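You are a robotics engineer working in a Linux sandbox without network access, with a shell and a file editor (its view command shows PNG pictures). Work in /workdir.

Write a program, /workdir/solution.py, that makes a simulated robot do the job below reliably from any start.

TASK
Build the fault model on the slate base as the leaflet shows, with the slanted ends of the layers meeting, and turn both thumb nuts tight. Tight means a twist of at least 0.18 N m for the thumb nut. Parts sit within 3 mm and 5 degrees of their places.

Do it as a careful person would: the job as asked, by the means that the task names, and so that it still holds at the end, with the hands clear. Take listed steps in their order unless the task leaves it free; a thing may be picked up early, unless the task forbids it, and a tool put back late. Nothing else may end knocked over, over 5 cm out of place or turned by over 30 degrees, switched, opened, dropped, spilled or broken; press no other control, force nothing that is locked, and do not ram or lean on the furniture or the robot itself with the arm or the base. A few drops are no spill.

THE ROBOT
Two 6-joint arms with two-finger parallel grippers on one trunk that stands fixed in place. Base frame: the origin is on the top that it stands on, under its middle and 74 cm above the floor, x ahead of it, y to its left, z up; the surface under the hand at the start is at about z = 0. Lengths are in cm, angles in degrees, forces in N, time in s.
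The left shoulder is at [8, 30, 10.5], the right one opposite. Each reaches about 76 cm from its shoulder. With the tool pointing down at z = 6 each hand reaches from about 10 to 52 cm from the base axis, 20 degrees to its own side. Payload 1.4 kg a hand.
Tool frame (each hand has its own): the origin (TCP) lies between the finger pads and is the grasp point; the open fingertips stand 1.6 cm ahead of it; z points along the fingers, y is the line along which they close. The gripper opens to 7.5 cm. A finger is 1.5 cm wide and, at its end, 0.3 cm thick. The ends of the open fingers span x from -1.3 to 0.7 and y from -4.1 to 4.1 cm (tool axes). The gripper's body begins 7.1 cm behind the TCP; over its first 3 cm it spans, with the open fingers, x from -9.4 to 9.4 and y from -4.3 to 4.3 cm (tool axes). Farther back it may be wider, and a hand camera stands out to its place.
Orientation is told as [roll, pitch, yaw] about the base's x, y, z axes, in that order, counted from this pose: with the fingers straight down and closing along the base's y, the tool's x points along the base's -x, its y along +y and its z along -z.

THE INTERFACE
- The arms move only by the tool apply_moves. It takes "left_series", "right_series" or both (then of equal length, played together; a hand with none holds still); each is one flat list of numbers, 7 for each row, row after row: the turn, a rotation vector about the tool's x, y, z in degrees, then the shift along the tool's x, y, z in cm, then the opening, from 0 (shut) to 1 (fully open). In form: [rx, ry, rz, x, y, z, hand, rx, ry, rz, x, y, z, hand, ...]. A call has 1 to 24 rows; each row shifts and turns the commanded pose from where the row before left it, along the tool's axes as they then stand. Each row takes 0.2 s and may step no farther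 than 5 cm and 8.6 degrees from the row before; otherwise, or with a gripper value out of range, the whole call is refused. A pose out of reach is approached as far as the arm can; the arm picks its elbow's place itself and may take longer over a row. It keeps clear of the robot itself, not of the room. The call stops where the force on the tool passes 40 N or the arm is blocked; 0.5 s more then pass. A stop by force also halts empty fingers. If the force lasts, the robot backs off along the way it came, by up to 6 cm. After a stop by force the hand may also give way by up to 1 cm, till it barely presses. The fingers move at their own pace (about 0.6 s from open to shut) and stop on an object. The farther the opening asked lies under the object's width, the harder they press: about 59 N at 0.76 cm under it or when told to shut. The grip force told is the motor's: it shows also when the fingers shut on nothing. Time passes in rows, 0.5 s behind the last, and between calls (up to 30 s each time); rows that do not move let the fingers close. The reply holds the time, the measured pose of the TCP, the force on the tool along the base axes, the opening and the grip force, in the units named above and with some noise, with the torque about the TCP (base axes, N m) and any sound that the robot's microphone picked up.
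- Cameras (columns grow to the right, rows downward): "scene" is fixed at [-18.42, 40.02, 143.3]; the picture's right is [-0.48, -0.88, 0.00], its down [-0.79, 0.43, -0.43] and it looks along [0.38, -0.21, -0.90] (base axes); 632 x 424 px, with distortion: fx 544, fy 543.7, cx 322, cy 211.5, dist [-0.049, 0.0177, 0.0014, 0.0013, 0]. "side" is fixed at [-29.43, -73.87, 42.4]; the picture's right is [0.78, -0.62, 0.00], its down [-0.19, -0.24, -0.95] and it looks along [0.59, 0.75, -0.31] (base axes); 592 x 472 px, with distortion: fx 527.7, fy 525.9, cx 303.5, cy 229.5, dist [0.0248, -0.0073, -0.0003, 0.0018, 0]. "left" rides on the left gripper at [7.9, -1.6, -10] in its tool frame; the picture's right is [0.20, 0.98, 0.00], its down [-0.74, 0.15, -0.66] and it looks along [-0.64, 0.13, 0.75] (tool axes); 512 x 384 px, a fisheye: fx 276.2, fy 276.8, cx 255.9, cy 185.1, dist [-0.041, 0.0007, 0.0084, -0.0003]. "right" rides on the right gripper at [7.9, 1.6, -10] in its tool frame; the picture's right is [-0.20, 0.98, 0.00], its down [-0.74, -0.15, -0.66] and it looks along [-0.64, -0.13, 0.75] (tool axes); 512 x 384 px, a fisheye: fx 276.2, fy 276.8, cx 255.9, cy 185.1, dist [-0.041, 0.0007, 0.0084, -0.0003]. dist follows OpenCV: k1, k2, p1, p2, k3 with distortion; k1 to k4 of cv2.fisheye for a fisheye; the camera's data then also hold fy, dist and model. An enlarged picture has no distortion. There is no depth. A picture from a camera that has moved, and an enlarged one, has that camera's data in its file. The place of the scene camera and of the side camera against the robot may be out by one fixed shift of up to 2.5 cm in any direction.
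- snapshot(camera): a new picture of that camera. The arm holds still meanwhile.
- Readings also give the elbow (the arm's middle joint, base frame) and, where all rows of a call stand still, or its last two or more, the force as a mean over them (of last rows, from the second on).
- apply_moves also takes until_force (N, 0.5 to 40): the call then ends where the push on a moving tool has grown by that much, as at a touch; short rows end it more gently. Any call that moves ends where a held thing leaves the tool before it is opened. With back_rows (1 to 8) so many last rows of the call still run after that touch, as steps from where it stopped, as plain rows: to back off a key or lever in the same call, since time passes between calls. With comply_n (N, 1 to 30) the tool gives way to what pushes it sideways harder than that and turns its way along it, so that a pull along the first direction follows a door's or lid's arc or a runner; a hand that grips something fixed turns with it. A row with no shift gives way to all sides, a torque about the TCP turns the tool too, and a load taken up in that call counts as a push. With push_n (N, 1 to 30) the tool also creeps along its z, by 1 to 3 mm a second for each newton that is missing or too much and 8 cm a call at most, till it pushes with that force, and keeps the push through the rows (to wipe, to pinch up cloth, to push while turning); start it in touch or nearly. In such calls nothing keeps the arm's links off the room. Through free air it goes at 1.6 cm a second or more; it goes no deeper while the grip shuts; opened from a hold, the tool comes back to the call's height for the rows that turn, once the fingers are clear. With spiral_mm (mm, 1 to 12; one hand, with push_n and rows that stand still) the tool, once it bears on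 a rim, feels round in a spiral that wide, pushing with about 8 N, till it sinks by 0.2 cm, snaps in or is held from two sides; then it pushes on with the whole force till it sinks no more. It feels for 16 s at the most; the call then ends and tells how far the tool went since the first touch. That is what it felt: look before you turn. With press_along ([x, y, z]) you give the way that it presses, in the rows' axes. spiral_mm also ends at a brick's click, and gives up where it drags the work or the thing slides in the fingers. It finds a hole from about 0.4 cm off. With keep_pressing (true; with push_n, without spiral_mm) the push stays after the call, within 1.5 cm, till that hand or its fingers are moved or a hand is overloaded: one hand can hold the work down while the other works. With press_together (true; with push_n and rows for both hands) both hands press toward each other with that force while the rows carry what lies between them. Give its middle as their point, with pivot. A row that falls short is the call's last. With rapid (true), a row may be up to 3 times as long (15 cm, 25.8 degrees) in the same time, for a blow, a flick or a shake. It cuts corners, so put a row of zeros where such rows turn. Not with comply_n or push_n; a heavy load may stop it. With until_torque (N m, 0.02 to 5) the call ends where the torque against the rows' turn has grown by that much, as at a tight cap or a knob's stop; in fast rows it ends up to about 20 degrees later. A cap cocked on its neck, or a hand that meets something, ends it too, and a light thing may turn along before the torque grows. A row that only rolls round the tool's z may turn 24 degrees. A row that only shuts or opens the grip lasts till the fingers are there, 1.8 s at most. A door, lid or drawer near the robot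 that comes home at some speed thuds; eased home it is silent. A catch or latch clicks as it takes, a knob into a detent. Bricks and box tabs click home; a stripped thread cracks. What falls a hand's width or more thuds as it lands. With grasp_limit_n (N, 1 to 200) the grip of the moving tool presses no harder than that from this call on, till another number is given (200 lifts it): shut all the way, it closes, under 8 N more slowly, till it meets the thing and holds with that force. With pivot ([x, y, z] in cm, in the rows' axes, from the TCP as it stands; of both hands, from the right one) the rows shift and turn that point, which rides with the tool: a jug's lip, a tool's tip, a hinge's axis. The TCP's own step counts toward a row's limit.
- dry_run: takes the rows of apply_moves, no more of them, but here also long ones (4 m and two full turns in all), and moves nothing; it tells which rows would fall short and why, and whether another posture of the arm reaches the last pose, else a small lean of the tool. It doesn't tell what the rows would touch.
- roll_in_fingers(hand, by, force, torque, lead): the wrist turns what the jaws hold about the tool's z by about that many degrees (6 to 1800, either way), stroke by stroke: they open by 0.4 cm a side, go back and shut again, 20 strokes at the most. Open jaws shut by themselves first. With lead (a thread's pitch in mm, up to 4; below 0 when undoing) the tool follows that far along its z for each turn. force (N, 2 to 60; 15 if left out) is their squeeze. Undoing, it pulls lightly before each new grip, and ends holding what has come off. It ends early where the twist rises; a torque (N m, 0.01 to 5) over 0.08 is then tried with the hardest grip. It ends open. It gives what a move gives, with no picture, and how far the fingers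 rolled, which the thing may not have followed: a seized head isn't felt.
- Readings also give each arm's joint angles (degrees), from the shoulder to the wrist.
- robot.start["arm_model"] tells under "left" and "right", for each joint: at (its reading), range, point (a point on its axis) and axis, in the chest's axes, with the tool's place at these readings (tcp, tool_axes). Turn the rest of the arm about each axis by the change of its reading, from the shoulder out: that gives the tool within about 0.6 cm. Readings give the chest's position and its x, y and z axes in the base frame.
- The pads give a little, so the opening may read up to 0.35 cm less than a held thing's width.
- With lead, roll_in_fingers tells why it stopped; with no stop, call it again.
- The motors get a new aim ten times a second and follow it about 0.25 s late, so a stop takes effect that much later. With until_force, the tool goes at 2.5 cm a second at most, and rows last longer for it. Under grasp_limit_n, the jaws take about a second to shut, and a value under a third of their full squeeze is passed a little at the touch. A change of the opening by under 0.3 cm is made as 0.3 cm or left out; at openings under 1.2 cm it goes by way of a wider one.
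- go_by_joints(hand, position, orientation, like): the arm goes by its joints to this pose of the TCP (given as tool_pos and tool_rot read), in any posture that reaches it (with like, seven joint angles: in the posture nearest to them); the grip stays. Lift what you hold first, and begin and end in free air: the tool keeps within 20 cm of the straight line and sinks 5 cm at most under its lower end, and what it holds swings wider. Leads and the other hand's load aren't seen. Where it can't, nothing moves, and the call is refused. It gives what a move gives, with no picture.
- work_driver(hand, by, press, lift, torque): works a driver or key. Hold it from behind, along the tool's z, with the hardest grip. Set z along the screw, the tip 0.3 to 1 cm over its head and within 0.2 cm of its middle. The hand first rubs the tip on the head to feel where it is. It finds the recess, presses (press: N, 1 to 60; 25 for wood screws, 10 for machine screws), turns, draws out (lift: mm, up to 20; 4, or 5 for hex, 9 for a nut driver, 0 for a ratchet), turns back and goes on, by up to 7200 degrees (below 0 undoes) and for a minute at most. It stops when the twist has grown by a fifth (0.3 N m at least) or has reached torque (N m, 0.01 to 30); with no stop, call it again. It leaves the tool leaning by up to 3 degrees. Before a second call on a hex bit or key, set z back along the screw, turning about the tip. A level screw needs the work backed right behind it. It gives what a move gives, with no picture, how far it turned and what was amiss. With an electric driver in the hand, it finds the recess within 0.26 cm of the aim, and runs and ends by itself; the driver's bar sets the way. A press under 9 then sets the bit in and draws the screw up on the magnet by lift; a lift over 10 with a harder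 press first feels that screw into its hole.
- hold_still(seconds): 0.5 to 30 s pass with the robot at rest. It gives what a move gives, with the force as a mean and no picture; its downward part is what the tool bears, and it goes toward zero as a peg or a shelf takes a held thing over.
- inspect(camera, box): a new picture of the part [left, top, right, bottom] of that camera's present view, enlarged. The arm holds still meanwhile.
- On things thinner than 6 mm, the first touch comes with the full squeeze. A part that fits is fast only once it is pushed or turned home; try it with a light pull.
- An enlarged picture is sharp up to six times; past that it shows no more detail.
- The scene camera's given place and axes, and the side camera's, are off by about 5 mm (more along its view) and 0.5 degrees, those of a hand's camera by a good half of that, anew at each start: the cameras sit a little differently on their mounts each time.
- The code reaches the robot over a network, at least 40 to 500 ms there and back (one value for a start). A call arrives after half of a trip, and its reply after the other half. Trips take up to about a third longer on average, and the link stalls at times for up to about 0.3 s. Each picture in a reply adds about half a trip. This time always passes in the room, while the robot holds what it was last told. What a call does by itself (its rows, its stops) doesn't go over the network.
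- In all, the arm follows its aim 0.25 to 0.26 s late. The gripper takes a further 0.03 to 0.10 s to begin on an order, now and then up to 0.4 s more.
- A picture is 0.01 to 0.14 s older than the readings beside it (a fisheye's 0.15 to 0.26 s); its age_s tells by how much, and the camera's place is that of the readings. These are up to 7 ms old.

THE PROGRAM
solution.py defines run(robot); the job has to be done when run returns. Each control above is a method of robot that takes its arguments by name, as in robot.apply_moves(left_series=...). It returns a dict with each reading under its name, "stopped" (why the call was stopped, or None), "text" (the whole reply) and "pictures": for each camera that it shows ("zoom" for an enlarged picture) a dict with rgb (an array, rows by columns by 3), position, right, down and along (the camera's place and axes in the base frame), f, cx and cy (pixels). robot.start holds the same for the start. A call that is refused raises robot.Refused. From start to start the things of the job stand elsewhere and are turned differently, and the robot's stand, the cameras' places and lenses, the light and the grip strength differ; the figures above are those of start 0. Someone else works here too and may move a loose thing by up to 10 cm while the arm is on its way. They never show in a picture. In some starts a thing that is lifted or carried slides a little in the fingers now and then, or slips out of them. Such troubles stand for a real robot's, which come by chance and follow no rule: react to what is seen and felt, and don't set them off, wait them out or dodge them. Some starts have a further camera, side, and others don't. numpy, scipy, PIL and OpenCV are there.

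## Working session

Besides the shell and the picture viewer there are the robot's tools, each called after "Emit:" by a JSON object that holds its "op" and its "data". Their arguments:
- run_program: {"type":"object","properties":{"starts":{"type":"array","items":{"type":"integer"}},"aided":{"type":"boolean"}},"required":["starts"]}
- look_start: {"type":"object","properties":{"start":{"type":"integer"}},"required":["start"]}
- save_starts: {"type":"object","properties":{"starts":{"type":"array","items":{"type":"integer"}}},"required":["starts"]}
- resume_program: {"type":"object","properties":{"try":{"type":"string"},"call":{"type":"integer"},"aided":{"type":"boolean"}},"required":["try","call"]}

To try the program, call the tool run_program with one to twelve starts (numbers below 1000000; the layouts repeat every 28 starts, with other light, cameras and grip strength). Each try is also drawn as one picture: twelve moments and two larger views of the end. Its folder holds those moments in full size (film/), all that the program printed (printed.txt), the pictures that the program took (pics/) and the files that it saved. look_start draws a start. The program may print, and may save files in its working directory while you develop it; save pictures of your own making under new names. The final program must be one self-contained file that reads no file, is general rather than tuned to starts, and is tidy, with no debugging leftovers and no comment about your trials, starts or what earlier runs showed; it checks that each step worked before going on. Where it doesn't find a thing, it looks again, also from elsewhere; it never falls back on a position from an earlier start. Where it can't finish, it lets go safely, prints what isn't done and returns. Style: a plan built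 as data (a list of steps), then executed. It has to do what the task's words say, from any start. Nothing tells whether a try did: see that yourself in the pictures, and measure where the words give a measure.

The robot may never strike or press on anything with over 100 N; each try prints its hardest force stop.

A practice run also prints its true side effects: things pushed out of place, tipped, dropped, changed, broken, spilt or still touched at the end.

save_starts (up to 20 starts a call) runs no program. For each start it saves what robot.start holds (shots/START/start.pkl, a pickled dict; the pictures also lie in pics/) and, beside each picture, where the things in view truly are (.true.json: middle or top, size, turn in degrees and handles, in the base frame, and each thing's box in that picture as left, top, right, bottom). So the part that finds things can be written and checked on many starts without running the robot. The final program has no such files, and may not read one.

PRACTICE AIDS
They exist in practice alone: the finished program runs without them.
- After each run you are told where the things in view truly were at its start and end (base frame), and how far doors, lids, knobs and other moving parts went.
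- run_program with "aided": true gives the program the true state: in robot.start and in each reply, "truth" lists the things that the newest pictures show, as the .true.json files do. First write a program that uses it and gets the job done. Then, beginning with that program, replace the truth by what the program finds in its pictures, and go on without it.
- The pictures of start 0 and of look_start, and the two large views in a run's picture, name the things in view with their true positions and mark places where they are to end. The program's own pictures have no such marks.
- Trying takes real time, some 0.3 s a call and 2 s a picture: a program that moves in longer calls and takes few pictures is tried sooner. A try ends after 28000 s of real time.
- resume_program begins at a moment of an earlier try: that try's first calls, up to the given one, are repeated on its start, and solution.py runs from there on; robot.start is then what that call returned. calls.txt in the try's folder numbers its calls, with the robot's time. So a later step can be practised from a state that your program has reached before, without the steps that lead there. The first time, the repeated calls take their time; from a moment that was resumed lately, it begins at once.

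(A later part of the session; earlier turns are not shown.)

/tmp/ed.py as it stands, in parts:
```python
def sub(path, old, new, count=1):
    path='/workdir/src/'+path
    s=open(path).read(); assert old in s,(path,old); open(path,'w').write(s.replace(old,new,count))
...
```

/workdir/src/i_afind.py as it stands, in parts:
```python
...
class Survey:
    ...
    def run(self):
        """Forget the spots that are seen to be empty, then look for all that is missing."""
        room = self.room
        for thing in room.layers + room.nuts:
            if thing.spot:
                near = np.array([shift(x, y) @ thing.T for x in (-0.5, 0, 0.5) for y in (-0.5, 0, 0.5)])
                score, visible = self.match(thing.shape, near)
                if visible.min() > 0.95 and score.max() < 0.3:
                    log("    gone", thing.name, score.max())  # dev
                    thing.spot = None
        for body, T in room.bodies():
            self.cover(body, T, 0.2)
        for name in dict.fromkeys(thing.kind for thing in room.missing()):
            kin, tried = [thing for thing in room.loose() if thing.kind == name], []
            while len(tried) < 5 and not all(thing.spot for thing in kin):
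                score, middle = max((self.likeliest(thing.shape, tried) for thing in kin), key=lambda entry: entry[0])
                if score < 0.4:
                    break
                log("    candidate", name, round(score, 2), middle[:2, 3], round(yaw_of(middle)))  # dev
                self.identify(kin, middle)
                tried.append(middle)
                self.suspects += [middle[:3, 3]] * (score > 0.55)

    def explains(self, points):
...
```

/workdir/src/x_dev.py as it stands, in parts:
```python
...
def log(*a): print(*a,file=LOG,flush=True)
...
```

```bash
cd /workdir && python3 - <<'E'
import sys; sys.path.insert(0,'/tmp')
from ed import *
sub('src/i_afind.py',"                self.suspects += [middle[:3, 3]] * (score > 0.55)\n","                if score > 0.55:\n                    self.suspects.append(middle[:3, 3])\n")
E
cat src/x_dev.py src/m_plan.py build.sh t_find.py plan_test.py summ.sh
```

```text
import pickle, time, traceback
np.set_printoptions(precision=2,suppress=True,linewidth=190)
LOG=open('log.txt','w')
DEV={'n':0,'room':None}
def log(*a): print(*a,file=LOG,flush=True)
def note_move(arm,reply,stopped):
    heard=[l for l in reply['text'].split('\n') if l and ('reach' in l or not l.startswith(('left','right','time_s','chest','truth','stopped')))]
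    if stopped or heard: log('   !!',reply['time_s'],arm.side,stopped,heard)
def note_fit(view,thing,fit):
    if not hasattr(view,'fits'): view.fits=[]
    view.fits.append((thing.name,fit))
    if not hasattr(view,'no'):
        DEV['n']+=1; view.no=DEV['n']
    if not fit.count: return
    if not hasattr(view,'canvas'): view.canvas=cv2.resize(view.rgb,None,fx=2,fy=2,interpolation=cv2.INTER_CUBIC)
    px=view.pixels(apply(fit.T,fit.marks[:,:3]))
    for p,s in zip(px,fit.found):
        cv2.circle(view.canvas,tuple(int(round(v*16)) for v in ((p+0.5)*2-0.5)),16,(0,255,0) if s>0.4 else (255,0,0),-1,cv2.LINE_AA,4)
    cv2.putText(view.canvas,'%.2f'%fit.score,tuple(int(v) for v in px.mean(0)*2),0,0.6,(255,255,0),2)
    cv2.imwrite('fit_%03d.jpg'%view.no,view.canvas[...,::-1],[cv2.IMWRITE_JPEG_QUALITY,80])
    log('      fit',view.no,view.arm.side if view.arm else 'scene',thing.name,round(fit.score,2),fit.count)
def note_grasp(arm,grasp):
    log('   in hand',offset(inv(grasp),inv(arm.grasp)),'opening',arm.opening)
def note_truth(room,arm,tag,thing=None):
    if tag!="released": return
    if 'truth' not in room.robot.start: return
    thing=thing or arm.load
    r=room.robot.snapshot(camera=arm.side)
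    W=arm.tool@inv(arm.grasp) if arm.load else thing.T
    B=[t for t in r['truth'] if t['name']=='slate base']
    c=apply(W,thing.shape.middle)
    ts=[t for t in r['truth'] if t['name']==' '.join(thing.name.split()[-2:])]
    if ts and B:
        t=min(ts,key=lambda t:np.linalg.norm(t['centre']-c)); TB=flat(*B[0]['centre'][:2],yaw_of(room.base.T))
        log('   truth',tag,'est',apply(inv(room.base.T),c),round(tilt_of(W),1),'true',apply(inv(TB),t['centre']),t['tilt'],'base',B[0]['centre'],B[0]['yaw'],B[0]['tilt'],'t',room.reading['time_s'])
def from_truth(room,things):
    nuts=list(room.nuts)
    for t in things:
        T=flat(*t['centre'][:2],t['yaw'])
        if t['name']=='slate base': room.base.spot=Spot(room.estimate,T,0.3,1)
        elif t['name']=='leaflet': room.leaflet.spot=Spot(room.estimate,T,0.3,1)
        elif t['name']=='thumb nut' and nuts: nuts.pop(0).spot=Spot(room.estimate,T,0.3,1)
        elif t['name'].endswith(' layer'):
            l=min([l for l in room.layers if l.shape.colour==t['name'].split()[0]],key=lambda l:abs(SQUARE_END-min(l.shape.ends)-t['size'][0]))
            l.spot=Spot(room.estimate,T@turn(z=180 if l.shape.side<0 else 0)@shift(-l.shape.middle[0]),0.3,1)
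def note_base(room,T): log('   base local',offset(room.base.T,T))
def save_room(room,name):
    class P(pickle.Pickler):
        def persistent_id(s,o): return o.__name__ if isinstance(o,type) and globals().get(o.__name__) is o else ('ROBOT' if o is room.robot else None)
    room.reading={k:v for k,v in room.reading.items() if k!='pictures'}
    P(open(name,'wb')).dump(room); log('saved',name,'t',room.reading['time_s'])
def load_room(robot,name):
    class U(pickle.Unpickler):
        def persistent_load(s,k): return robot if k=='ROBOT' else globals()[k]
    room=U(open(name,'rb')).load()
    for t in room.things:
        fresh=Layer(t.shape.side,t.shape.level) if isinstance(t.shape,Layer) else type(t.shape)()
        t.shape.__dict__=fresh.__dict__
    return room
def truth_search(room):
    ts=[t for t in room.robot.snapshot(camera='scene')['truth'] if t['name']!='thumb nut' or (abs(t['centre'][1])<75 and 0<t['centre'][0]<70)]
    nuts=[n for n in room.nuts if not n.base]
    for t in ts:
        T=flat(*t['centre'][:2],t['yaw'])
        if t['centre'][2]>2: continue
        if t['name']=='thumb nut' and nuts: nuts.pop(0).spot=Spot(room.estimate,T,0.3,1)
        elif t['name'].endswith(' layer'):
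            l=min([l for l in room.layers if l.shape.colour==t['name'].split()[0]],key=lambda l:abs(SQUARE_END-min(l.shape.ends)-t['size'][0]))
            T=T@turn(z=180 if l.shape.side<0 else 0)@shift(-l.shape.middle[0])
            if not l.spot or gap(T,l.T)[0]>0.8: l.spot=Spot(room.estimate,T,0.3,1); log('  refound',l.name,t['centre'],t['tilt'])
DEV['t0']=time.time()
def checkpoint(room):
    room.rest(); DEV['cp']=DEV.get('cp',0)+1
    save_room(room,'room%02d.pkl'%DEV['cp'])
# ---------------------------------------------------------------- the job

ATTEMPTS = 8


def draw_back(room, arm):
    """Open a hand that holds nothing, and lift it straight out of the work."""
    thing = arm.load
    if thing and abs(arm.opening - thing.shape.width) > 0.6:
        print("The %s has left the fingers." % thing.name)
        arm.load = None
        if thing in room.layers and room.base.placed:
            miss = offset(room.base.T @ thing.shape.seat, arm.tool @ inv(arm.grasp))
            if np.hypot(*miss[3:5]) < 1.0 and miss[5] + thing.shape.floor < INNER_TOP:
                thing.base, thing.seat = room.base, thing.shape.seat
    if not arm.load and arm.aperture == 0:
        arm.set_jaws(min(FULL_OPENING, arm.opening + 1.5))
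    at_rods = not room.base.placed or np.hypot(*(arm.tool[:2, 3] - room.base.centre[:2])) < 17
    rise = (HOVER if at_rods else LIFT) + FINGER_REACH + 0.5 - arm.tool[2, 3]
    if rise > 0.5:
        arm.trim, start = np.zeros(3), arm.tool
        pivot = (start @ inv(arm.grasp) if arm.load else start)[:3, 3]
        path = [arm.eased(shift(z=z) @ start, pivot + z * UP) for z in np.linspace(0, rise, 2 + int(rise / 1.2))[1:]]
        arm.follow([T for T in path if T is not None])


def recover(room):
    """Get both hands empty and clear of the work, and see anew where things are."""
    room.rest(1.0)
    for arm in room.arms:
        draw_back(room, arm)
    search(room, [room.base])
    for arm in room.arms:
        if arm.load:
            room.see_load(room.snapshot(arm), 9 * IN_FINGERS)
            set_down(room, arm)
            park(arm)


def look_round(room):
    for arm in room.arms:
        draw_back(room, arm)
    find(room, room.base, room.leaflet)


def find_parts(room):
    if room.missing():
        search(room, room.missing())


def stand_clear(room):
    for arm in room.arms:
        park(arm)


def make_plan(room):
    """The steps in the leaflet's order, each as its words, what does it, and with what."""
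    return ([("find the base and the leaflet", look_round, ())]
            + [("get to know the %s arm" % arm.side, calibrate, (arm,)) for arm in room.arms]
            + [("read the base's label", read_label, ()), ("find the parts", find_parts, ())]
            + [("put the %s on its rods" % layer.name, build_layer, (layer,)) for layer in room.layers]
            + [("screw the %s thumb nut tight" % name, fasten, (side,)) for name, side in (("left", -1), ("right", 1))]
            + [("take the hands clear", stand_clear, ())])


def perform(room, words, action, arguments):
    """Carry out a step, beginning anew with empty hands after any trouble; whether it worked."""
    for attempt in range(ATTEMPTS):
        log("==", words, attempt, room.reading["time_s"], "real", round(time.time() - DEV["t0"]))  # dev
        try:
            if attempt:
                recover(room)
            action(room, *arguments)
            return True
        except Exception as trouble:
            print("Trouble with the step to %s: %s" % (words, trouble))
            log("TROUBLE", room.reading["time_s"], trouble if isinstance(trouble, Trouble) else traceback.format_exc())  # dev
            checkpoint(room)  # dev
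    return False


def run(robot):
    room = Room(robot)
    plan = make_plan(room)
    for number, step in enumerate(plan):
        if not perform(room, *step):
            perform(room, "let go", recover, ())
            print("Not done: " + "; ".join(words for words, _, _ in plan[number:]) + ".")
            return
        checkpoint(room)  # dev
    print("The fault model is built and both thumb nuts are tight.")
#!/bin/bash
# usage: build.sh files...   (a_.. to h_.. are always included)
cd /workdir/src; python3 - "$@" <<'Q'
import sys,glob
fs=sorted(glob.glob('[a-w]_*.py'))+sys.argv[1:]
open('/workdir/solution.py','w').write('\n\n'.join(open(f).read().rstrip('\n')+'\n' for f in fs))
Q
import sys,time; sys.path.insert(0,'/workdir')
from fake import *
g=load_all(); globals().update(g)
S=[int(a) for a in sys.argv[1:]] or [28, 31, 32, 33, 37, 41, 49, 52, 34, 35, 38, 40]
class R:
    def __init__(s,D): s.start=D['start']; s.D=D; s.n=0
    def inspect(s,camera,box):
        s.n+=1
        v=View(s.scene); c=v.rays([((box[0]+box[2])/2,(box[1]+box[3])/2)])[0]@v.T[:3,:3].T
        best=max(s.D['views'][0]['zooms'],key=lambda e:View(e[1]).rays([(316,210)])[0]@View(e[1]).T[:3,:3].T@c)[1]
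        vz=View(best); px=vz.project(v.T[:3,3]+100*c)
        ok=abs(px[0]-316)<150 and abs(px[1]-210)<80 and s.scene is s.D['views'][0]['scene']
        return {'pictures':{'zoom':best if ok else s.scene}}
for s in S:
    D=pickle.load(open(f'/workdir/runs/019_start{s}/data.pkl','rb')); robot=R(D); room=Room(robot); log('=====',s); t0=time.time()
    for k,V in enumerate(D['views']):
        room.reading=V['reading']; [a.update() for a in room.arms]; robot.scene=V['scene']
        Survey(room,room.view(V['scene'])).run()
        if k==0: m0=[t.name for t in room.missing()]
        if not room.missing(): break
    ref=Room(robot); T=truth(s%28); from_truth(ref,[t for t in T if t['name']!='thumb nut' or (abs(t['centre'][1])<75 and 0<t['centre'][0]<70 and t['centre'][2]<1)])
    errs=[]
    for a,b in zip(room.things,ref.things):
        if a.placed and b.placed:
            if a in room.nuts: errs.append((a.name,min(np.linalg.norm(a.centre-n.centre) for n in ref.nuts if n.placed),0))
            else: errs.append((a.name,np.linalg.norm(a.centre-b.centre),abs(wrap(2*(yaw_of(a.T)-yaw_of(b.T)))/2 if a is room.base else wrap(yaw_of(a.T)-yaw_of(b.T)))))
    print(s,'t %.1f zooms %d'%(time.time()-t0,robot.n),m0,[t.name for t in room.missing()],'median %.1f'%np.median([e[1] for e in errs]),[(n,round(d,1),round(a)) for n,d,a in errs if d>3 or a>3 or n=='leaflet'],flush=True)
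import sys,time; sys.path.insert(0,'/workdir')
from fake import *
g=load_all(); globals().update(g)
def patch(room):
    room.snapshot=lambda arm=None:None
    room.refind=lambda *a:True; room.learn_from=lambda *a:None; room.see_load=lambda *a:True
    g['aim_at_rods']=lambda room,arm:room.base.T
    g['check_seat']=lambda *a:None
    op=g['_pick']=g.get('_pick',g['pick'])
    def pk(room,arm,thing,*a):
        room.robot.r['stop_at']=thing.shape.width; room.picks+=1; op(room,arm,thing,*a)
    g['pick']=pk; room.picks=0
class Done(Exception): pass
def done(*a): raise Done()
def make(n):
    room=Room(Fake(g,n)); T=truth(n)
    from_truth(room,[t for t in T if t['name']!='thumb nut' or (abs(t['centre'][1])<75 and 0<t['centre'][0]<70 and t['centre'][2]<1)]); patch(room)
    if not room.leaflet.spot: room.leaflet.spot=Spot(room.estimate,flat(63,room.base.centre[1],-90),1,1)
    room.mark_table(); return room
if __name__=='__main__':
  for n in [int(a) for a in sys.argv[1:]] or range(28):
    room=make(n); t0=time.time()
    for arm in room.arms: draw_back(room,arm)
    for arm in room.arms: park(arm)
    log('=== start',n); msg=[]
    for l in room.layers:
        if not l.spot: l.base,l.seat=room.base,l.shape.seat; msg.append('missing'); continue
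        try: build_layer(room,l)
        except Exception as e:
            msg.append(str(e)+(str(l.centre) if l.spot else '')); log(traceback.format_exc()); l.spot=None; l.base,l.seat=room.base,l.shape.seat
            for a in room.arms: a.load=None
    g['see_nut_in_hand']=done
    for side in (-1,1):
        if not any(nut.spot for nut in room.nuts): msg.append('no nut'); continue
        try: set_nut_on(room,side)
        except Done:
            for a in room.arms:
                if a.load: a.load.base,a.load.seat=room.base,shift(side*INNER_ROD,0,MODEL_TOP); a.load=None
        except Exception as e: msg.append('NUT '+str(e)); log(traceback.format_exc()); break
    print(n,room.picks,round(time.time()-t0,1),room.robot.rows,msg,flush=True)
for d in runs/$1_*; do echo "$d $(grep '==' $d/log.txt | tail -1)"; grep -E "TROUBLE|Error" $d/log.txt | sed 's/; the commanded pose is now the measured one//; s/TROUBLE/  T/' | cut -c1-130 | head -${2:-9}; doneTraceback (most recent call last):
  File "<stdin>", line 3, in <module>
  File "/tmp/ed.py", line 3, in sub
    s=open(path).read(); assert old in s,(path,old); open(path,'w').write(s.replace(old,new,count))
      ~~~~^^^^^^
FileNotFoundError: [Errno 2] No such file or directory: '/workdir/src/src/i_afind.py'
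```

```bash
cd /workdir && cat /tmp/ed.py && python3 - <<'E'
import sys; sys.path.insert(0,'/tmp')
from ed import *
sub('i_afind.py',"                self.suspects += [middle[:3, 3]] * (score > 0.55)\n","                if score > 0.55:\n                    self.suspects.append(middle[:3, 3])\n")
sub('m_plan.py','''            print("Trouble with the step to %s: %s" % (words, trouble))
''','''            say("Trouble with the step to %s: %s" % (words, trouble))
''')
E
grep -n "print(" src/[a-w]_*.py; cat fake.py | head -60
```

```text
def sub(path, old, new, count=1):
    path='/workdir/src/'+path
    s=open(path).read(); assert old in s,(path,old); open(path,'w').write(s.replace(old,new,count))
def between(path, a, b, new):
    path='/workdir/src/'+path
    s=open(path).read(); i=s.index(a); j=s.index(b,i) if b else len(s); open(path,'w').write(s[:i]+new+s[j:])
src/m_plan.py:10:        print("The %s has left the fingers." % thing.name)
src/m_plan.py:88:            print("Not done: " + "; ".join(words for words, _, _ in plan[number:]) + ".")
src/m_plan.py:91:    print("The fault model is built and both thumb nuts are tight.")
"""A kinematic stand-in for the robot, for checking planning offline (no pictures)."""
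from dev import *
def load_all():
    os.makedirs('/tmp/w',exist_ok=True); os.chdir('/tmp/w')
    return load_src(*[os.path.basename(f) for f in sorted(glob.glob('/workdir/src/[a-w]_*.py'))],'x_dev.py')
class Fake:
    def __init__(s,g,n):
        s.g=g; s.start=pickle.load(open(f'/workdir/shots/{n}/start.pkl','rb')); s.r=dict(s.start); s.rows=0
        s.T={k:g['tool_pose'](s.start,k) for k in('left','right')}
    def apply_moves(s,**kw):
        g=s.g
        for side in s.T:
            if side+'_series' in kw:
                for row in np.reshape(kw[side+'_series'],(-1,7)):
                    assert np.linalg.norm(row[:3])<=8.6 and np.linalg.norm(row[3:6])<=5
                    s.T[side]=s.T[side]@g['nudge'](row[:6]); s.rows+=1
                s.r=dict(s.r); s.r[side+'_tool_pos']=s.T[side][:3,3]; s.r[side+'_opening']=max(row[6]*7.5,s.r.get('stop_at',0))
                s.r[side+'_tool_rot']=g['Rotation'].from_matrix(s.T[side][:3,:3]@g['DOWN']).as_euler('xyz',degrees=True)
        s.r['text']=''; return s.r
    def hold_still(s,**kw): return s.r
```

```bash
cd /workdir && cat src/j_skills.py src/k_layers.py
```

```text
# ---------------------------------------------------------------- taking and putting down

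LIFT = 4.5
IN_FINGERS = leeway(1.5, 3, 1.5, 0.4, 0.2, 0.3)


def can_take(room, arm, thing, T, grasp, spare=2.0):
    """The jaws' aperture with which an arm can take a thing at pose T, or put it there; else None."""
    low = T @ grasp
    if arm.margin(low) < SPARE + spare:
        return None
    high = arm.eased(shift(z=LIFT) @ low, most=12)
    if high is None:
        return None
    obstacles = room.fixtures + room.bodies([thing])
    for aperture in thing.shape.apertures:
        if arm.leeways([low, blend(low, high, 0.4), high], hand_balls(aperture), obstacles, False).min() > 0.2 * spare:
            return aperture
    return None


def approach(room, arm, thing, above, aperture):
    """Go to a pose above a thing and make sure of its place."""
    park(room.other(arm))
    arm.aperture = aperture
    arm.travel(above)
    view = room.snapshot(arm)
    room.refind(view, thing)
    room.learn_from(view, [thing])


def pick(room, arm, thing, grasp, aperture):
    approach(room, arm, thing, arm.eased(shift(z=LIFT) @ thing.T @ grasp), aperture)
    low = thing.T @ grasp
    arm.line(shift(z=0.5) @ low)
    arm.settle(shift(z=0.5) @ low, 0.2, 0.25)
    arm.line(low)
    arm.settle(low, 0.25, 0.13)
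    arm.set_jaws(0.0)
    if abs(arm.opening - thing.shape.width) > 0.5:
        raise Trouble("the fingers missed the %s" % thing.name)
    arm.load, arm.grasp, thing.spot = thing, inv(thing.T) @ arm.tool, None
    arm.grasp = grasp @ shift(*(inv(grasp) @ arm.grasp)[:3, 3] * (1, 0, 1))
    arm.line(arm.eased(shift(z=LIFT) @ low))
    if not room.see_load(room.snapshot(arm), IN_FINGERS):
        raise Trouble("the %s lies badly in the fingers" % thing.name)
    note_grasp(arm, grasp)  # dev


def put_down(room, arm, T, aperture):
    thing, low = arm.load, T @ arm.grasp
    arm.travel(arm.eased(shift(z=LIFT) @ low))
    arm.line(shift(z=0.5) @ low)
    arm.settle(shift(z=0.5) @ low, 0.3, 0.2)
    arm.line(shift(z=-0.1) @ low)
    arm.set_jaws(aperture)
    arm.load, thing.spot = None, Spot(room.estimate, T, 0.4, 2.0)
    arm.line(arm.eased(shift(z=LIFT) @ low))


def holds(room, thing, grasps, T):
    """The ways (arm, grasp, aperture) to hold a thing at pose T, in the order of the grasps."""
    for grasp in grasps:
        for arm in room.arms:
            aperture = can_take(room, arm, thing, T, grasp)
            if aperture:
                yield arm, grasp, aperture


def resting_places(room, thing, now):
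    """Poses on the table for a thing, those on its way to the base first, each with a test whether it is free."""
    start, goal = apply(now, thing.shape.middle), room.base.centre
    grid = np.array([(x, y, 0) for x in np.arange(12, 50, 3.0) for y in np.arange(-51, 52, 3.0)])
    grid = grid[room.table.height(grid) < -4]
    others = room.fixtures + room.bodies([thing])
    space = clearance(np.c_[grid + UP, np.zeros(len(grid))], others)
    cost = np.linalg.norm(grid - start, axis=1) + np.linalg.norm(grid - goal, axis=1) - 5 * np.minimum(space, 8)
    for k in np.argsort(cost):
        for swivel in (0, 25, -25, 50, -50, 75, -75, 100, -100, 130, -130, 160, -160) if space[k] > 4 else ():
            T = flat(*grid[k, :2], yaw_of(now) + swivel) @ shift(-thing.shape.middle[0])
            yield T, lambda: clearance(moved(T, thing.shape.balls), others).min() > 1.5


def set_down(room, arm):
    """Put whatever a hand holds on a free place on the table."""
    for T, free in resting_places(room, arm.load, arm.tool @ inv(arm.grasp)):
        aperture = arm.margin(T @ arm.grasp) > SPARE + 4 and free() and can_take(room, arm, arm.load, T, arm.grasp, 4.0)
        if aperture:
            return put_down(room, arm, T, aperture)
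    raise Trouble("there is no place to put the %s down" % arm.load.name)


def bring(room, thing, arm, grasps):
    """Put a thing down where an arm can take it with one of some grasps, or at least nearer to that."""
    ways = list(itertools.islice(holds(room, thing, thing.shape.carrying_grasps(), thing.T), 12))
    if not ways:
        return shove(room, thing)

    def final(T):
        return any(can_take(room, arm, thing, T, grasp, 5.0) for grasp in grasps[:3])

    def halfway(T):
        return abs(T[1, 3]) < 12 and T[0, 3] < 35 and any(way[0] is arm for way in holds(room, thing, thing.shape.carrying_grasps()[:4], T))

    for suits in (final, halfway):
        for T, free in resting_places(room, thing, thing.T):
            near = [way for way in ways if way[0].margin(T @ way[1]) > SPARE + 4]
            if near and free() and suits(T):
                for carrier, grasp, _ in near:
                    aperture = can_take(room, carrier, thing, T, grasp, 4.0)
                    if aperture:
                        log("  bring", thing.name, carrier.side, suits.__name__, thing.centre, round(yaw_of(thing.T)), "->", T[:2, 3], round(yaw_of(T)))  # dev
                        pick(room, carrier, thing, grasp, can_take(room, carrier, thing, thing.T, grasp))
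                        return put_down(room, carrier, T, aperture)
    raise Trouble("there is no place to put the %s down" % thing.name)


def shove(room, thing):
    """Slide a thing that no hand can take, with the sides of the fingers, to where one can."""
    others, shape = room.fixtures + room.bodies([thing]), thing.shape
    for distance, heading in itertools.product((6, 4, 9), (90, -90, 0, 180)):
        frame = thing.T @ shift(shape.middle[0]) @ turn(z=heading)
        slide = shift(*frame[:3, 0] * distance)
        passed = np.vstack([moved(blend(thing.T, slide @ thing.T, t), shape.balls) for t in (0.5, 1)])
        if clearance(passed, others).min() < 0.3 or not any(holds(room, thing, shape.carrying_grasps(), slide @ thing.T)):
            continue
        aperture = 5.0 if heading % 180 else 2.0
        for arm, lean, way in itertools.product(room.arms, (0, 20, 35, 45, -20), (1, -1)):
            for behind in np.arange(3, 12, 0.5):
                start = frame @ grasp_pose(-behind, 0.35, lean, way)
                if clearance(moved(start, hand_balls(aperture)), [(shape.solid, thing.T)]).min() > 0.8:
                    break
            stop = shift(*frame[:3, 0] * 0.8) @ slide @ start
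            path = [arm.eased(shift(z=LIFT) @ start, most=12), start, stop, arm.eased(shift(z=LIFT) @ slide @ start, most=12)]
            if (all(T is not None and arm.margin(T) >= SPARE for T in path)
                    and arm.leeways(path, hand_balls(aperture), others, False).min() > 0.5):
                log("  shove", thing.name, arm.side, distance, heading, lean, way, behind)  # dev
                approach(room, arm, thing, path[0], aperture)
                correction = thing.T @ shift(shape.middle[0]) @ turn(z=heading) @ inv(frame)
                for T in path[1:]:
                    arm.line(correction @ T, 1.5)
                thing.spot = Spot(room.estimate, slide @ thing.T, 1.0, 6.0)
                return
    raise Trouble("the %s is out of reach" % thing.name)


def fetch(room, thing, arm, grasps):
    """Get a thing into a hand with one of some grasps, putting it down in between where that is needed."""
    for _ in range(5):
        for grasp in grasps:
            aperture = can_take(room, arm, thing, thing.T, grasp)
            if aperture:
                return pick(room, arm, thing, grasp, aperture)
        bring(room, thing, arm, grasps)
    raise Trouble("the %s can't be taken the right way" % thing.name)
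# ---------------------------------------------------------------- putting a layer on its rods

HOVER = INNER_TOP + 1.5
LET_GO = WIDTH + 1.6


def on_rods(arm, seat, grasp, height, most=14.0):
    """The tool's pose that holds a layer's underside at a height, right over a seat."""
    at = shift(z=height - seat[2, 3]) @ seat
    return arm.eased(at @ grasp, at[:3, 3], most)


def release_height(room, arm, layer, grasp):
    """How low a layer can be brought before the hand would touch a rod or the other block."""
    below = [thing for thing in room.layers if thing.base and thing.shape.side == layer.shape.side]
    obstacles = [entry for entry in room.bodies([layer] + below) if entry[0] is not room.base.shape.solid]
    for height in np.arange(layer.shape.floor + 0.1, INNER_TOP - 2, 0.4):
        T = on_rods(arm, room.base.T @ layer.shape.seat, grasp, height, 4)
        if T is not None and arm.leeways([T], hand_balls(LET_GO), obstacles).min() > 0.25:
            return height
    return None


def builder(room, layer):
    """The arm on the side of a layer's square end, with the grasps that let it go on the rods, best first."""
    shape, seat, found = layer.shape, room.base.T @ layer.shape.seat, []
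    arm = room.arms[int(seat[1, 0] < 0)]
    for lean, along in itertools.product((30, 25, 35, 20, 40), (0.0, 1.0, 2.0, 3.0)):
        grasp = grasp_pose(along, shape.top / 5, lean)
        hover, entry = on_rods(arm, seat, grasp, HOVER), on_rods(arm, seat, grasp, INNER_TOP)
        low = None if hover is None or entry is None else release_height(room, arm, layer, grasp)
        if low is not None:
            tilt = tilt_of(entry @ inv(grasp))
            cost = (low - shape.floor) + 0.6 * tilt + abs(lean - 30) / 10 + 0.2 * abs(along - shape.middle[0])
            found.append((cost, grasp))
    if not found:
        raise Trouble("no hand can bring the %s onto its rods" % layer.name)
    found.sort(key=lambda entry: entry[0])
    return arm, [grasp for cost, grasp in found if cost < found[0][0] + 1.2]


def see_base(room, view):
    """The base's pose as a hand's camera has it."""
    fit = room.fit(view, room.base, room.base.spot)
    if fit.count < 30 or fit.score < room.base.shape.clear:
        room.base.spot = None
        raise Trouble("the base is not where it was")
    room.estimate.record(view.eye, room.base.spot, fit)
    room.estimate.solve()
    view.T = view.eye.model()[0]
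    note_base(room, view.T @ fit.T)  # dev
    return view.T @ fit.T


def aim_at_rods(room, arm):
    """Measure the load and the base in one picture; gives the base's pose as this arm now has it."""
    view = room.snapshot(arm)
    base = see_base(room, view)
    if not room.see_load(view, IN_FINGERS):
        raise Trouble("the %s lies badly in the fingers" % arm.load.name)
    return base


def come_over(arm, at):
    """Bring the load close over a rod's tip; at gives the tool's pose for a depth below the tip."""
    for height, across in ((0.8, 0.12), (0.35, 0.06)):
        arm.line(at(-height))
        arm.settle(at(-height), across, 0.18)


def feel_in(arm, at, depth, needed):
    """Lower the load onto a rod, in widening circles under a light push if it bears on the tip; whether it went on."""
    def sunk():
        log("   feel", depth, arm.tool[:3, 3] - at(depth)[:3, 3], arm.room.reading[arm.side + "_force"])  # dev
        return depth - (arm.tool[2, 3] - at(depth)[2, 3]) > needed

    arm.line(at(depth), 0.3)
    if sunk():
        return True
    for radius in (0.2, 0.35, 0.5, 0.65):
        arm.follow([turn(z=360 * t) @ shift(radius + 0.15 * t) @ turn(z=-360 * t) @ at(depth) for t in np.linspace(0, 1, 10)])
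        if sunk():
            break
    arm.follow([at(depth)] * 2)
    return sunk()


def thread_on(room, arm):
    layer = arm.load
    arm.travel(on_rods(arm, room.base.T @ layer.shape.seat, arm.grasp, HOVER), 1.5)
    for _ in range(3):
        seat = aim_at_rods(room, arm) @ layer.shape.seat
        note_truth(room, arm, "hover")  # dev

        def at(depth):
            return on_rods(arm, seat, arm.grasp, INNER_TOP - depth)

        come_over(arm, at)
        note_truth(room, arm, "entry")  # dev
        if feel_in(arm, at, 0.8, 0.35) and feel_in(arm, at, 1.8, 1.3):
            break
        arm.line(at(INNER_TOP - HOVER), 1.0)
    else:
        raise Trouble("the %s doesn't go onto its rods" % layer.name)
    note_truth(room, arm, "in")  # dev
    deepest = INNER_TOP - release_height(room, arm, layer, arm.grasp)
    for stretch in np.array_split(np.linspace(1.8, deepest, 2 + int(deepest / 0.7))[1:], 1 + int(deepest / 3.5)):
        arm.follow([at(depth) for depth in stretch])
        miss = at(stretch[-1])[:3, 3] - arm.tool[:3, 3]
        log("   lag", miss, room.reading[arm.side + "_force"], "left", INNER_TOP - stretch[-1] - layer.shape.floor)  # dev
        if miss[2] < -1.0:
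            arm.line(at(stretch[-1] + miss[2] + 0.3))
            break
    note_truth(room, arm, "low")  # dev
    arm.set_jaws(LET_GO)
    arm.load, layer.base, layer.seat = None, room.base, layer.shape.seat
    arm.line(arm.eased(shift(*seat[:3, 0] * 2.5 + 1.5 * UP) @ arm.tool @ shift(z=-2.5)))
    note_truth(room, arm, "released", layer)  # dev


def check_seat(room, arm, layer):
    """Make sure that a layer lies flat on the one below it."""
    shape = layer.shape
    if np.linalg.norm(arm.tool[:3, 3] - layer.centre) > 12:
        park(room.other(arm))
        arm.aperture = FULL_OPENING
        arm.travel(on_rods(arm, layer.T, grasp_pose(2.0, 0.0, 30), HOVER))
    view = room.snapshot(arm)
    seat = see_base(room, view) @ shape.seat
    fit = locate(view, shape, inv(view.T) @ seat, leeway(2, 2, 2, 0.2, 0.2, 0.3), room.blockers(view, layer))
    note_fit(view, layer, fit)  # dev
    miss = offset(seat, view.T @ fit.T)
    log("   seat", miss, round(fit.score, 2), fit.count)  # dev
    if fit.count < 20 or fit.score < 0.5 or abs(miss[5]) > 0.35 or np.hypot(*miss[:2]) > 4:
        layer.base = None
        raise Trouble("the %s is not in its place" % layer.name)


def build_layer(room, layer):
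    find(room, room.base, layer)
    arm, grasps = builder(room, layer)
    if not layer.base:
        fetch(room, layer, arm, grasps)
        thread_on(room, arm)
    check_seat(room, arm, layer)
```

```bash
cd /workdir && python3 - <<'E'
import sys; sys.path.insert(0,'/tmp')
from ed import *
sub('m_plan.py','say("Trouble','print("Trouble')
E
cat >> src/x_dev.py <<'E'
import builtins
def print(*a,**k):
    if 'file' in k: return builtins.print(*a,**k)
    s=' '.join(map(str,a))
    if s.startswith('The fault') or s.startswith('Not done'): builtins.print(s[:90])
    else: log('PRINT',s)
E
sed -i 's/^g=load_all(); globals().update(g)$/g=load_all(); globals().update(g); from builtins import print/' t_find.py plan_test.py
python3 t_find.py 33 38; grep -i leaflet /tmp/w/log.txt | head; cat src/l_nuts.py src/h_room.py
```

```text
33 t 10.1 zooms 16 [] [] median 1.2 []
38 t 10.0 zooms 16 [] [] median 1.4 [('leaflet', np.float64(2.4), 1)]
    candidate leaflet 0.85 [69.  15.5] -100
      fit 2 scene leaflet 0.97 96
    identify leaflet 0.97/0.520
    candidate leaflet 0.5 [ 66. -16.] -88
      fit 18 scene leaflet 0.93 102
    identify leaflet 0.93/0.483
# ---------------------------------------------------------------- the thumb nuts

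NUT_OPEN = 4.2
NUT_STARTS = INNER_TOP - 0.4
PITCH = 0.1
TWIST_AIM, TWIST_ENOUGH = 0.38, 0.27


class Swing:
    """How the nearer arm holds a nut on an inner rod, and how far it can turn it in one stroke."""

    def __init__(self, room, side):
        self.rod = apply(room.base.T, (side * INNER_ROD, 0, 0))
        self.arm = arm = min(room.arms, key=lambda arm: arm.polar(shift(*self.rod))[1])
        self.bearing = arm.polar(shift(*self.rod))[0]
        obstacles = room.fixtures + room.bodies([room.base] + room.layers + room.nuts)

        def free(grasp, heading):
            poses = [self.at(height, heading) @ grasp for height in (MODEL_TOP, INNER_TOP)]
            return (min(map(arm.margin, poses)) > SPARE + 1
                    and arm.leeways(poses, hand_balls(NUT_OPEN), obstacles).min() > 1.0)

        ways = []
        for lean in (20, 30, 40):
            grasp = grasp_pose(-0.1, 0.3, lean)
            ends = [way * max([0, *itertools.takewhile(lambda angle: free(grasp, way * angle), range(0, 86, 5))])
                    for way in (1, -1)]
            ways.append((ends[0] - ends[1] - 2 * lean, ends, grasp))
        _, (self.first, self.last), self.grasp = max(ways, key=lambda way: way[0])
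        if self.first - self.last < 30:
            raise Trouble("no hand can turn a nut on that rod")

    def at(self, height, heading):
        """The pose of a nut on the rod."""
        return flat(*self.rod[:2], self.bearing + 180 + heading, height)

    def arc(self, height, start, end, grasp, step=8.3):
        return [self.at(height, heading) @ grasp for heading in np.linspace(start, end, 1 + math.ceil(abs(end - start) / step))[1:]]


def see_nut_in_hand(room, arm):
    view = room.close_up(arm, (arm.tool @ inv(arm.grasp))[:3, 3], 3.6)
    if not room.see_load(view, IN_FINGERS):
        raise Trouble("the nut lies badly in the fingers")
    arm.grasp = turn(z=-yaw_of(arm.grasp)) @ arm.grasp
    return view


def set_nut_on(room, side):
    swing = Swing(room, side)
    arm = swing.arm
    if not any(nut.spot for nut in room.nuts):
        find(room, next(nut for nut in room.nuts if not nut.base))
    nut = min((nut for nut in room.nuts if nut.spot), key=lambda nut: arm.polar(nut.T)[1])
    facing = arm.polar(nut.T)[0] + 180 - yaw_of(nut.T)
    fetch(room, nut, arm, [turn(z=facing + angle) @ swing.grasp for angle in sorted(range(-105, 106, 15), key=abs)])
    arm.grasp = turn(z=-yaw_of(arm.grasp)) @ arm.grasp
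    for heading in (0.7 * swing.first, 0.2 * swing.first, 0.5 * swing.first, 0.0):
        def at(depth):
            T = swing.at(INNER_TOP - depth, heading)
            return arm.eased(T @ arm.grasp, T[:3, 3])

        arm.travel(at(INNER_TOP - HOVER), 1.0)
        aim_at_rods(room, arm)
        view, stud = see_nut_in_hand(room, arm), Stud(side)
        fit = room.fit(view, room.base, room.base.spot, leeway(0, 0, 0, 0.15, 0.15, 0), stud)
        if fit.count < 8 or fit.score < stud.clear:
            raise Trouble("the rod's end is not where it was")
        swing.rod = view.on_plane(view.pixels(apply(fit.T, stud.middle)), INNER_TOP)[0]
        log("   rod", swing.rod, apply(fit.world, stud.middle), apply(room.base.T, stud.middle), "swing", swing.first, swing.last)  # dev
        come_over(arm, at)
        if feel_in(arm, at, 0.9, 0.22):
            see_nut_in_hand(room, arm)
            height = (arm.tool @ inv(arm.grasp))[2, 3]
            log("   nut at", height)  # dev
            if height < INNER_TOP - 0.2:
                break
        arm.line(at(INNER_TOP - HOVER), 1.0)
    else:
        raise Trouble("the nut doesn't go onto its rod")
    arm.trim = np.zeros(3)
    arm.follow(swing.arc(NUT_STARTS - 0.4, heading, swing.last, arm.grasp))
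    arm.set_jaws(NUT_OPEN)
    arm.load, nut.base, nut.seat = None, room.base, shift(side * INNER_ROD, 0, NUT_STARTS)


def look_at_nut(room, swing, nut):
    """Measure where a nut stands on its rod, and how high."""
    view = room.close_up(swing.arm, nut.centre, 3.0)
    fit = room.fit(view, nut, Guess(swing.at(nut.seat[2, 3], 0)), leeway(0.3, 0.3, 1, 0.3, 0.3, 0.3))
    if fit.count < 30 or fit.score < nut.shape.clear:
        nut.base = None
        raise Trouble("the nut is not on its rod")
    log("   nut seen", fit.world[:3, 3], "thought", swing.rod, nut.seat[2, 3])  # dev
    swing.rod, nut.seat[2, 3] = fit.world[:3, 3], np.clip(fit.world[2, 3], MODEL_TOP, NUT_STARTS)


def stroke(room, swing, height):
    """Grip the nut and turn it once, in short steps when it gets hard; gives the heading reached and the twist."""
    arm = swing.arm

    def twist():
        return room.reading[arm.side + "_wrist_torque"][2]

    rows = arm.jaw_row(0.0) + arm.rows(swing.arc(height, swing.first, swing.last, swing.grasp))
    stopped = arm.send(rows, until_torque=0.2)
    heading, most = wrap(yaw_of(arm.tool @ inv(swing.grasp)) - swing.bearing - 180), twist()
    if abs(arm.opening - 2 * NUT_RADIUS) > 0.4:
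        raise Trouble("the fingers are off the nut")
    while stopped and most < TWIST_AIM and heading > swing.last + 4:
        heading -= 8
        arm.follow([swing.at(height, heading) @ swing.grasp])
        most = max(most, twist())
        log("     step", heading, twist())  # dev
    log("   stroke", room.reading["time_s"], stopped, round(heading), round(height, 2), room.reading[arm.side + "_force"], room.reading[arm.side + "_wrist_torque"], arm.opening, room.reading[arm.side + "_gripper_force"])  # dev
    arm.set_jaws(NUT_OPEN)
    return heading, most


def nut_on(room, side):
    return next((nut for nut in room.nuts if nut.base and nut.seat[0, 3] * side > 0), None)


def turn_tight(room, side):
    swing = Swing(room, side)
    arm, nut = swing.arm, nut_on(room, side)
    if gap(arm.tool, swing.at(nut.seat[2, 3], swing.last) @ swing.grasp)[0] > 1.5:
        park(room.other(arm))
        arm.aperture = NUT_OPEN
        arm.travel(arm.eased(swing.at(HOVER + 1, 0) @ swing.grasp), 1.5)
        look_at_nut(room, swing, nut)
        arm.line(swing.at(nut.seat[2, 3], 0) @ swing.grasp, 1.0)
    heading = wrap(yaw_of(arm.tool @ inv(swing.grasp)) - swing.bearing - 180)
    trim, twists = np.zeros(3), [0.0]
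    while twists[-1] < TWIST_AIM and min(twists[-2:]) < TWIST_ENOUGH:
        if len(twists) > 50:
            raise Trouble("the nut doesn't get tight")
        arm.trim = trim
        arm.follow(swing.arc(nut.seat[2, 3], heading, swing.first, swing.grasp))
        if len(twists) % 5 == 1:
            look_at_nut(room, swing, nut)
        height = nut.seat[2, 3]
        arm.settle(swing.at(height, swing.first) @ swing.grasp, 0.15, 0.15, 3)
        trim, arm.trim = arm.trim, np.zeros(3)
        heading, twist = stroke(room, swing, height - 0.05)
        nut.seat[2, 3] = max(MODEL_TOP, height - PITCH * (swing.first - heading) / 360)
        twists.append(twist)
    look_at_nut(room, swing, nut)
    arm.line(arm.eased(shift(z=2.5) @ arm.tool), 1.0)
    if nut.seat[2, 3] > MODEL_TOP + 0.25:
        raise Trouble("the nut binds before it is down")


def fasten(room, side):
    find(room, room.base)
    if not nut_on(room, side):
        set_nut_on(room, side)
    turn_tight(room, side)
# ---------------------------------------------------------------- what the robot knows of the room


class Thing:
    """Something that rests at a spot, is built onto the base, is in a hand, or is missing."""

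    def __init__(self, shape):
        self.shape, self.name = shape, shape.name
        self.kind = self.name.replace("left ", "").replace("right ", "")
        self.spot = self.base = self.seat = None

    @property
    def placed(self):
        return self.base.placed if self.base else self.spot is not None

    @property
    def T(self):
        return self.base.T @ self.seat if self.base else self.spot.model()[0]

    @property
    def centre(self):
        return apply(self.T, self.shape.middle)


class Room:
    def __init__(self, robot):
        self.robot, self.reading = robot, robot.start
        self.estimate = Estimate()
        self.scene = self.estimate.add(np.zeros(6), FixedEye.DEVIATION)
        self.arms = [Arm(self, "left"), Arm(self, "right")]
        self.base, self.leaflet = Thing(Base()), Thing(Leaflet())
        self.layers = [Thing(Layer(side, level)) for side in (-1, 1) for level in range(6)]
        self.nuts = [Thing(Nut()), Thing(Nut())]
        self.things = [self.base, self.leaflet] + self.layers + self.nuts
        self.fixtures = [(solid, np.eye(4)) for solid in fixed_solids(arm.kin.foot for arm in self.arms)]
        self.label_looks = []
        self.mark_table()

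    def mark_table(self):
        """What lies between the things and the robot's feet is table."""
        points = [thing.centre for thing in self.things if thing.placed] + [arm.kin.foot for arm in self.arms]
        self.table = Solid([(x, y, z) for x, y, _ in points + [(25, 0, 0)] for z in (-50, 50)])

    def fixed(self):
        """The robot's fixed parts, and the space where a tall thing that isn't found yet may stand."""
        unknown = [thing.shape.haunt for thing in (self.base, self.leaflet) if not thing.placed]
        return self.fixtures + [(solid, np.eye(4)) for solid in unknown]

    def loose(self):
        held = [arm.load for arm in self.arms]
        return [thing for thing in self.things if not thing.base and thing not in held]

    def missing(self):
        return [thing for thing in self.loose() if not thing.spot]

    def other(self, arm):
        return self.arms[arm is self.arms[0]]

    def bodies(self, without=()):
        return [(solid, T) for thing in self.things if thing.placed and thing not in without
                for T in [thing.T] for solid in thing.shape.solids]

    def obstacles(self, arm, without=()):
        return self.fixed() + self.bodies(without) + [(Balls(self.other(arm).balls()), np.eye(4))]

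    def rest(self, seconds=0.5):
        self.reading = self.robot.hold_still(seconds=seconds)
        for arm in self.arms:
            arm.update()

    # Pictures

    def view(self, picture, arm=None):
        view = View(picture)
        view.arm = arm
        view.eye = HandEye(arm.model, arm.q, arm.play, view.T) if arm else FixedEye(self.estimate, self.scene, view.T)
        view.T = view.eye.model()[0]
        view.robot = [(Balls(other.balls()), np.eye(4), 0.7) for other in self.arms if other is not arm]
        view.robot += [(solid, arm.tool, 0.15) for solid in hand_solids(arm.opening + 0.2)] if arm else []
        view.robot += [(other.load.shape.solid, other.tool @ inv(other.grasp), 0.2) for other in self.arms if other.load]
        return view

    def snapshot(self, arm=None):
        """A picture from a hand's camera, or from the scene camera."""
        if arm:
            self.rest()
        camera = arm.side if arm else "scene"
        return self.view(self.robot.snapshot(camera=camera)["pictures"][camera], arm)

    def zoom(self, view, points, border):
        """An enlarged picture of the part of a view that holds some points."""
        pixels = view.project(points)
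        size = np.array([view.width, view.height])
        low, high = np.clip(pixels.min(0) - border, 0, size - 24), np.clip(pixels.max(0) + border, 24, size)
        reply = self.robot.inspect(camera=view.arm.side if view.arm else "scene", box=[int(v) for v in (*low, *high)])
        return self.view(reply["pictures"]["zoom"], view.arm)

    def close_up(self, arm, centre, radius):
        """An enlarged picture, from a hand's camera, of what lies round a point."""
        view = self.snapshot(arm)
        return self.zoom(view, centre + radius * np.vstack([view.T[:3, :2].T, -view.T[:3, :2].T]), 0)

    def blockers(self, view, thing):
        back = inv(view.T)
        found = [(body, T, 0.05) for body, T in self.bodies([thing]) if not (thing.base and body in thing.base.shape.solids[:1])]
        found += [entry for entry in view.robot if entry[0] is not thing.shape.solid]
        return [(body, back @ T, grow) for body, T, grow in found]

    def fit(self, view, thing, spot, extra=0.0, part=None):
        """Fit a thing, or a part of it, near a spot; extra is a further covariance."""
        view.T, shape = view.eye.model()[0], part or thing.shape
        T, covariance = self.estimate.expect(view.eye, spot)
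        centre = apply(T, shape.middle)
        if centre[2] < 1 or not in_picture(view, view.pixels(centre), -0.3 * view.width):
            return Fit(T)
        fit = locate(view, shape, T, 2 * covariance + extra, self.blockers(view, thing))
        fit.world = view.T @ fit.T
        note_fit(view, thing, fit)  # dev
        return fit

    def pin(self, view, thing, fit, slack=3.0, swivel=10.0, T=None):
        """Give a thing a new spot, from a fit."""
        T = fit.world if T is None else T
        thing.spot = Spot(self.estimate, flat(T[0, 3], T[1, 3], yaw_of(T)), slack, swivel)
        self.estimate.record(view.eye, thing.spot, fit)
        self.estimate.solve()

    def learn_from(self, view, without=()):
        """Let all loose things that a hand's camera shows clearly sharpen the estimate."""
        for thing in [self.base] + self.layers:
            if thing.spot and thing not in without and np.linalg.norm(thing.centre - view.T[:3, 3]) < 45:
                fit = self.fit(view, thing, thing.spot)
                if fit.count >= 40 and fit.score > thing.shape.clear:
                    self.estimate.record(view.eye, thing.spot, fit)
        if self.estimate.fresh:
            self.estimate.solve()

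    def refind(self, view, thing):
        """Measure a loose thing's place anew; if it isn't close to its spot, it counts as missing."""
        fit = self.fit(view, thing, thing.spot, leeway(0, 0, 3.0, 0.6, 0.6, 0))
        if fit.count < 20 or fit.score < thing.shape.clear:
            thing.spot = None
            raise Trouble("the %s is not where it was" % thing.name)
        self.pin(view, thing, fit, 0.6, 3.0, thing.T)
        for twin in self.loose():
            if twin.kind == thing.kind and twin.name != thing.name:
                other = locate(view, twin.shape, fit.T, leeway(*[0.3] * 3, *[0.1] * 3), self.blockers(view, thing))
                log("      twin %.2f %.2f" % (fit.merit(thing.shape), other.merit(twin.shape)))  # dev
                if other.merit(twin.shape) > fit.merit(thing.shape) + 0.08:
                    thing.spot, twin.spot = twin.spot, thing.spot
                    raise Trouble("what seemed the %s is the %s" % (thing.name, twin.name))

    def see_load(self, view, covariance):
        """Measure how the thing lies in the fingers; whether it is there."""
        arm = view.arm
        view.T = view.eye.model()[0]
        fit = locate(view, arm.load.shape, inv(view.T) @ arm.tool @ inv(arm.grasp), covariance, self.blockers(view, arm.load))
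        note_fit(view, arm.load, fit)  # dev
        if fit.count < 20 or fit.score < arm.load.shape.clear - 0.1:
            return False
        arm.grasp = inv(view.T @ fit.T) @ arm.tool
        return True
```

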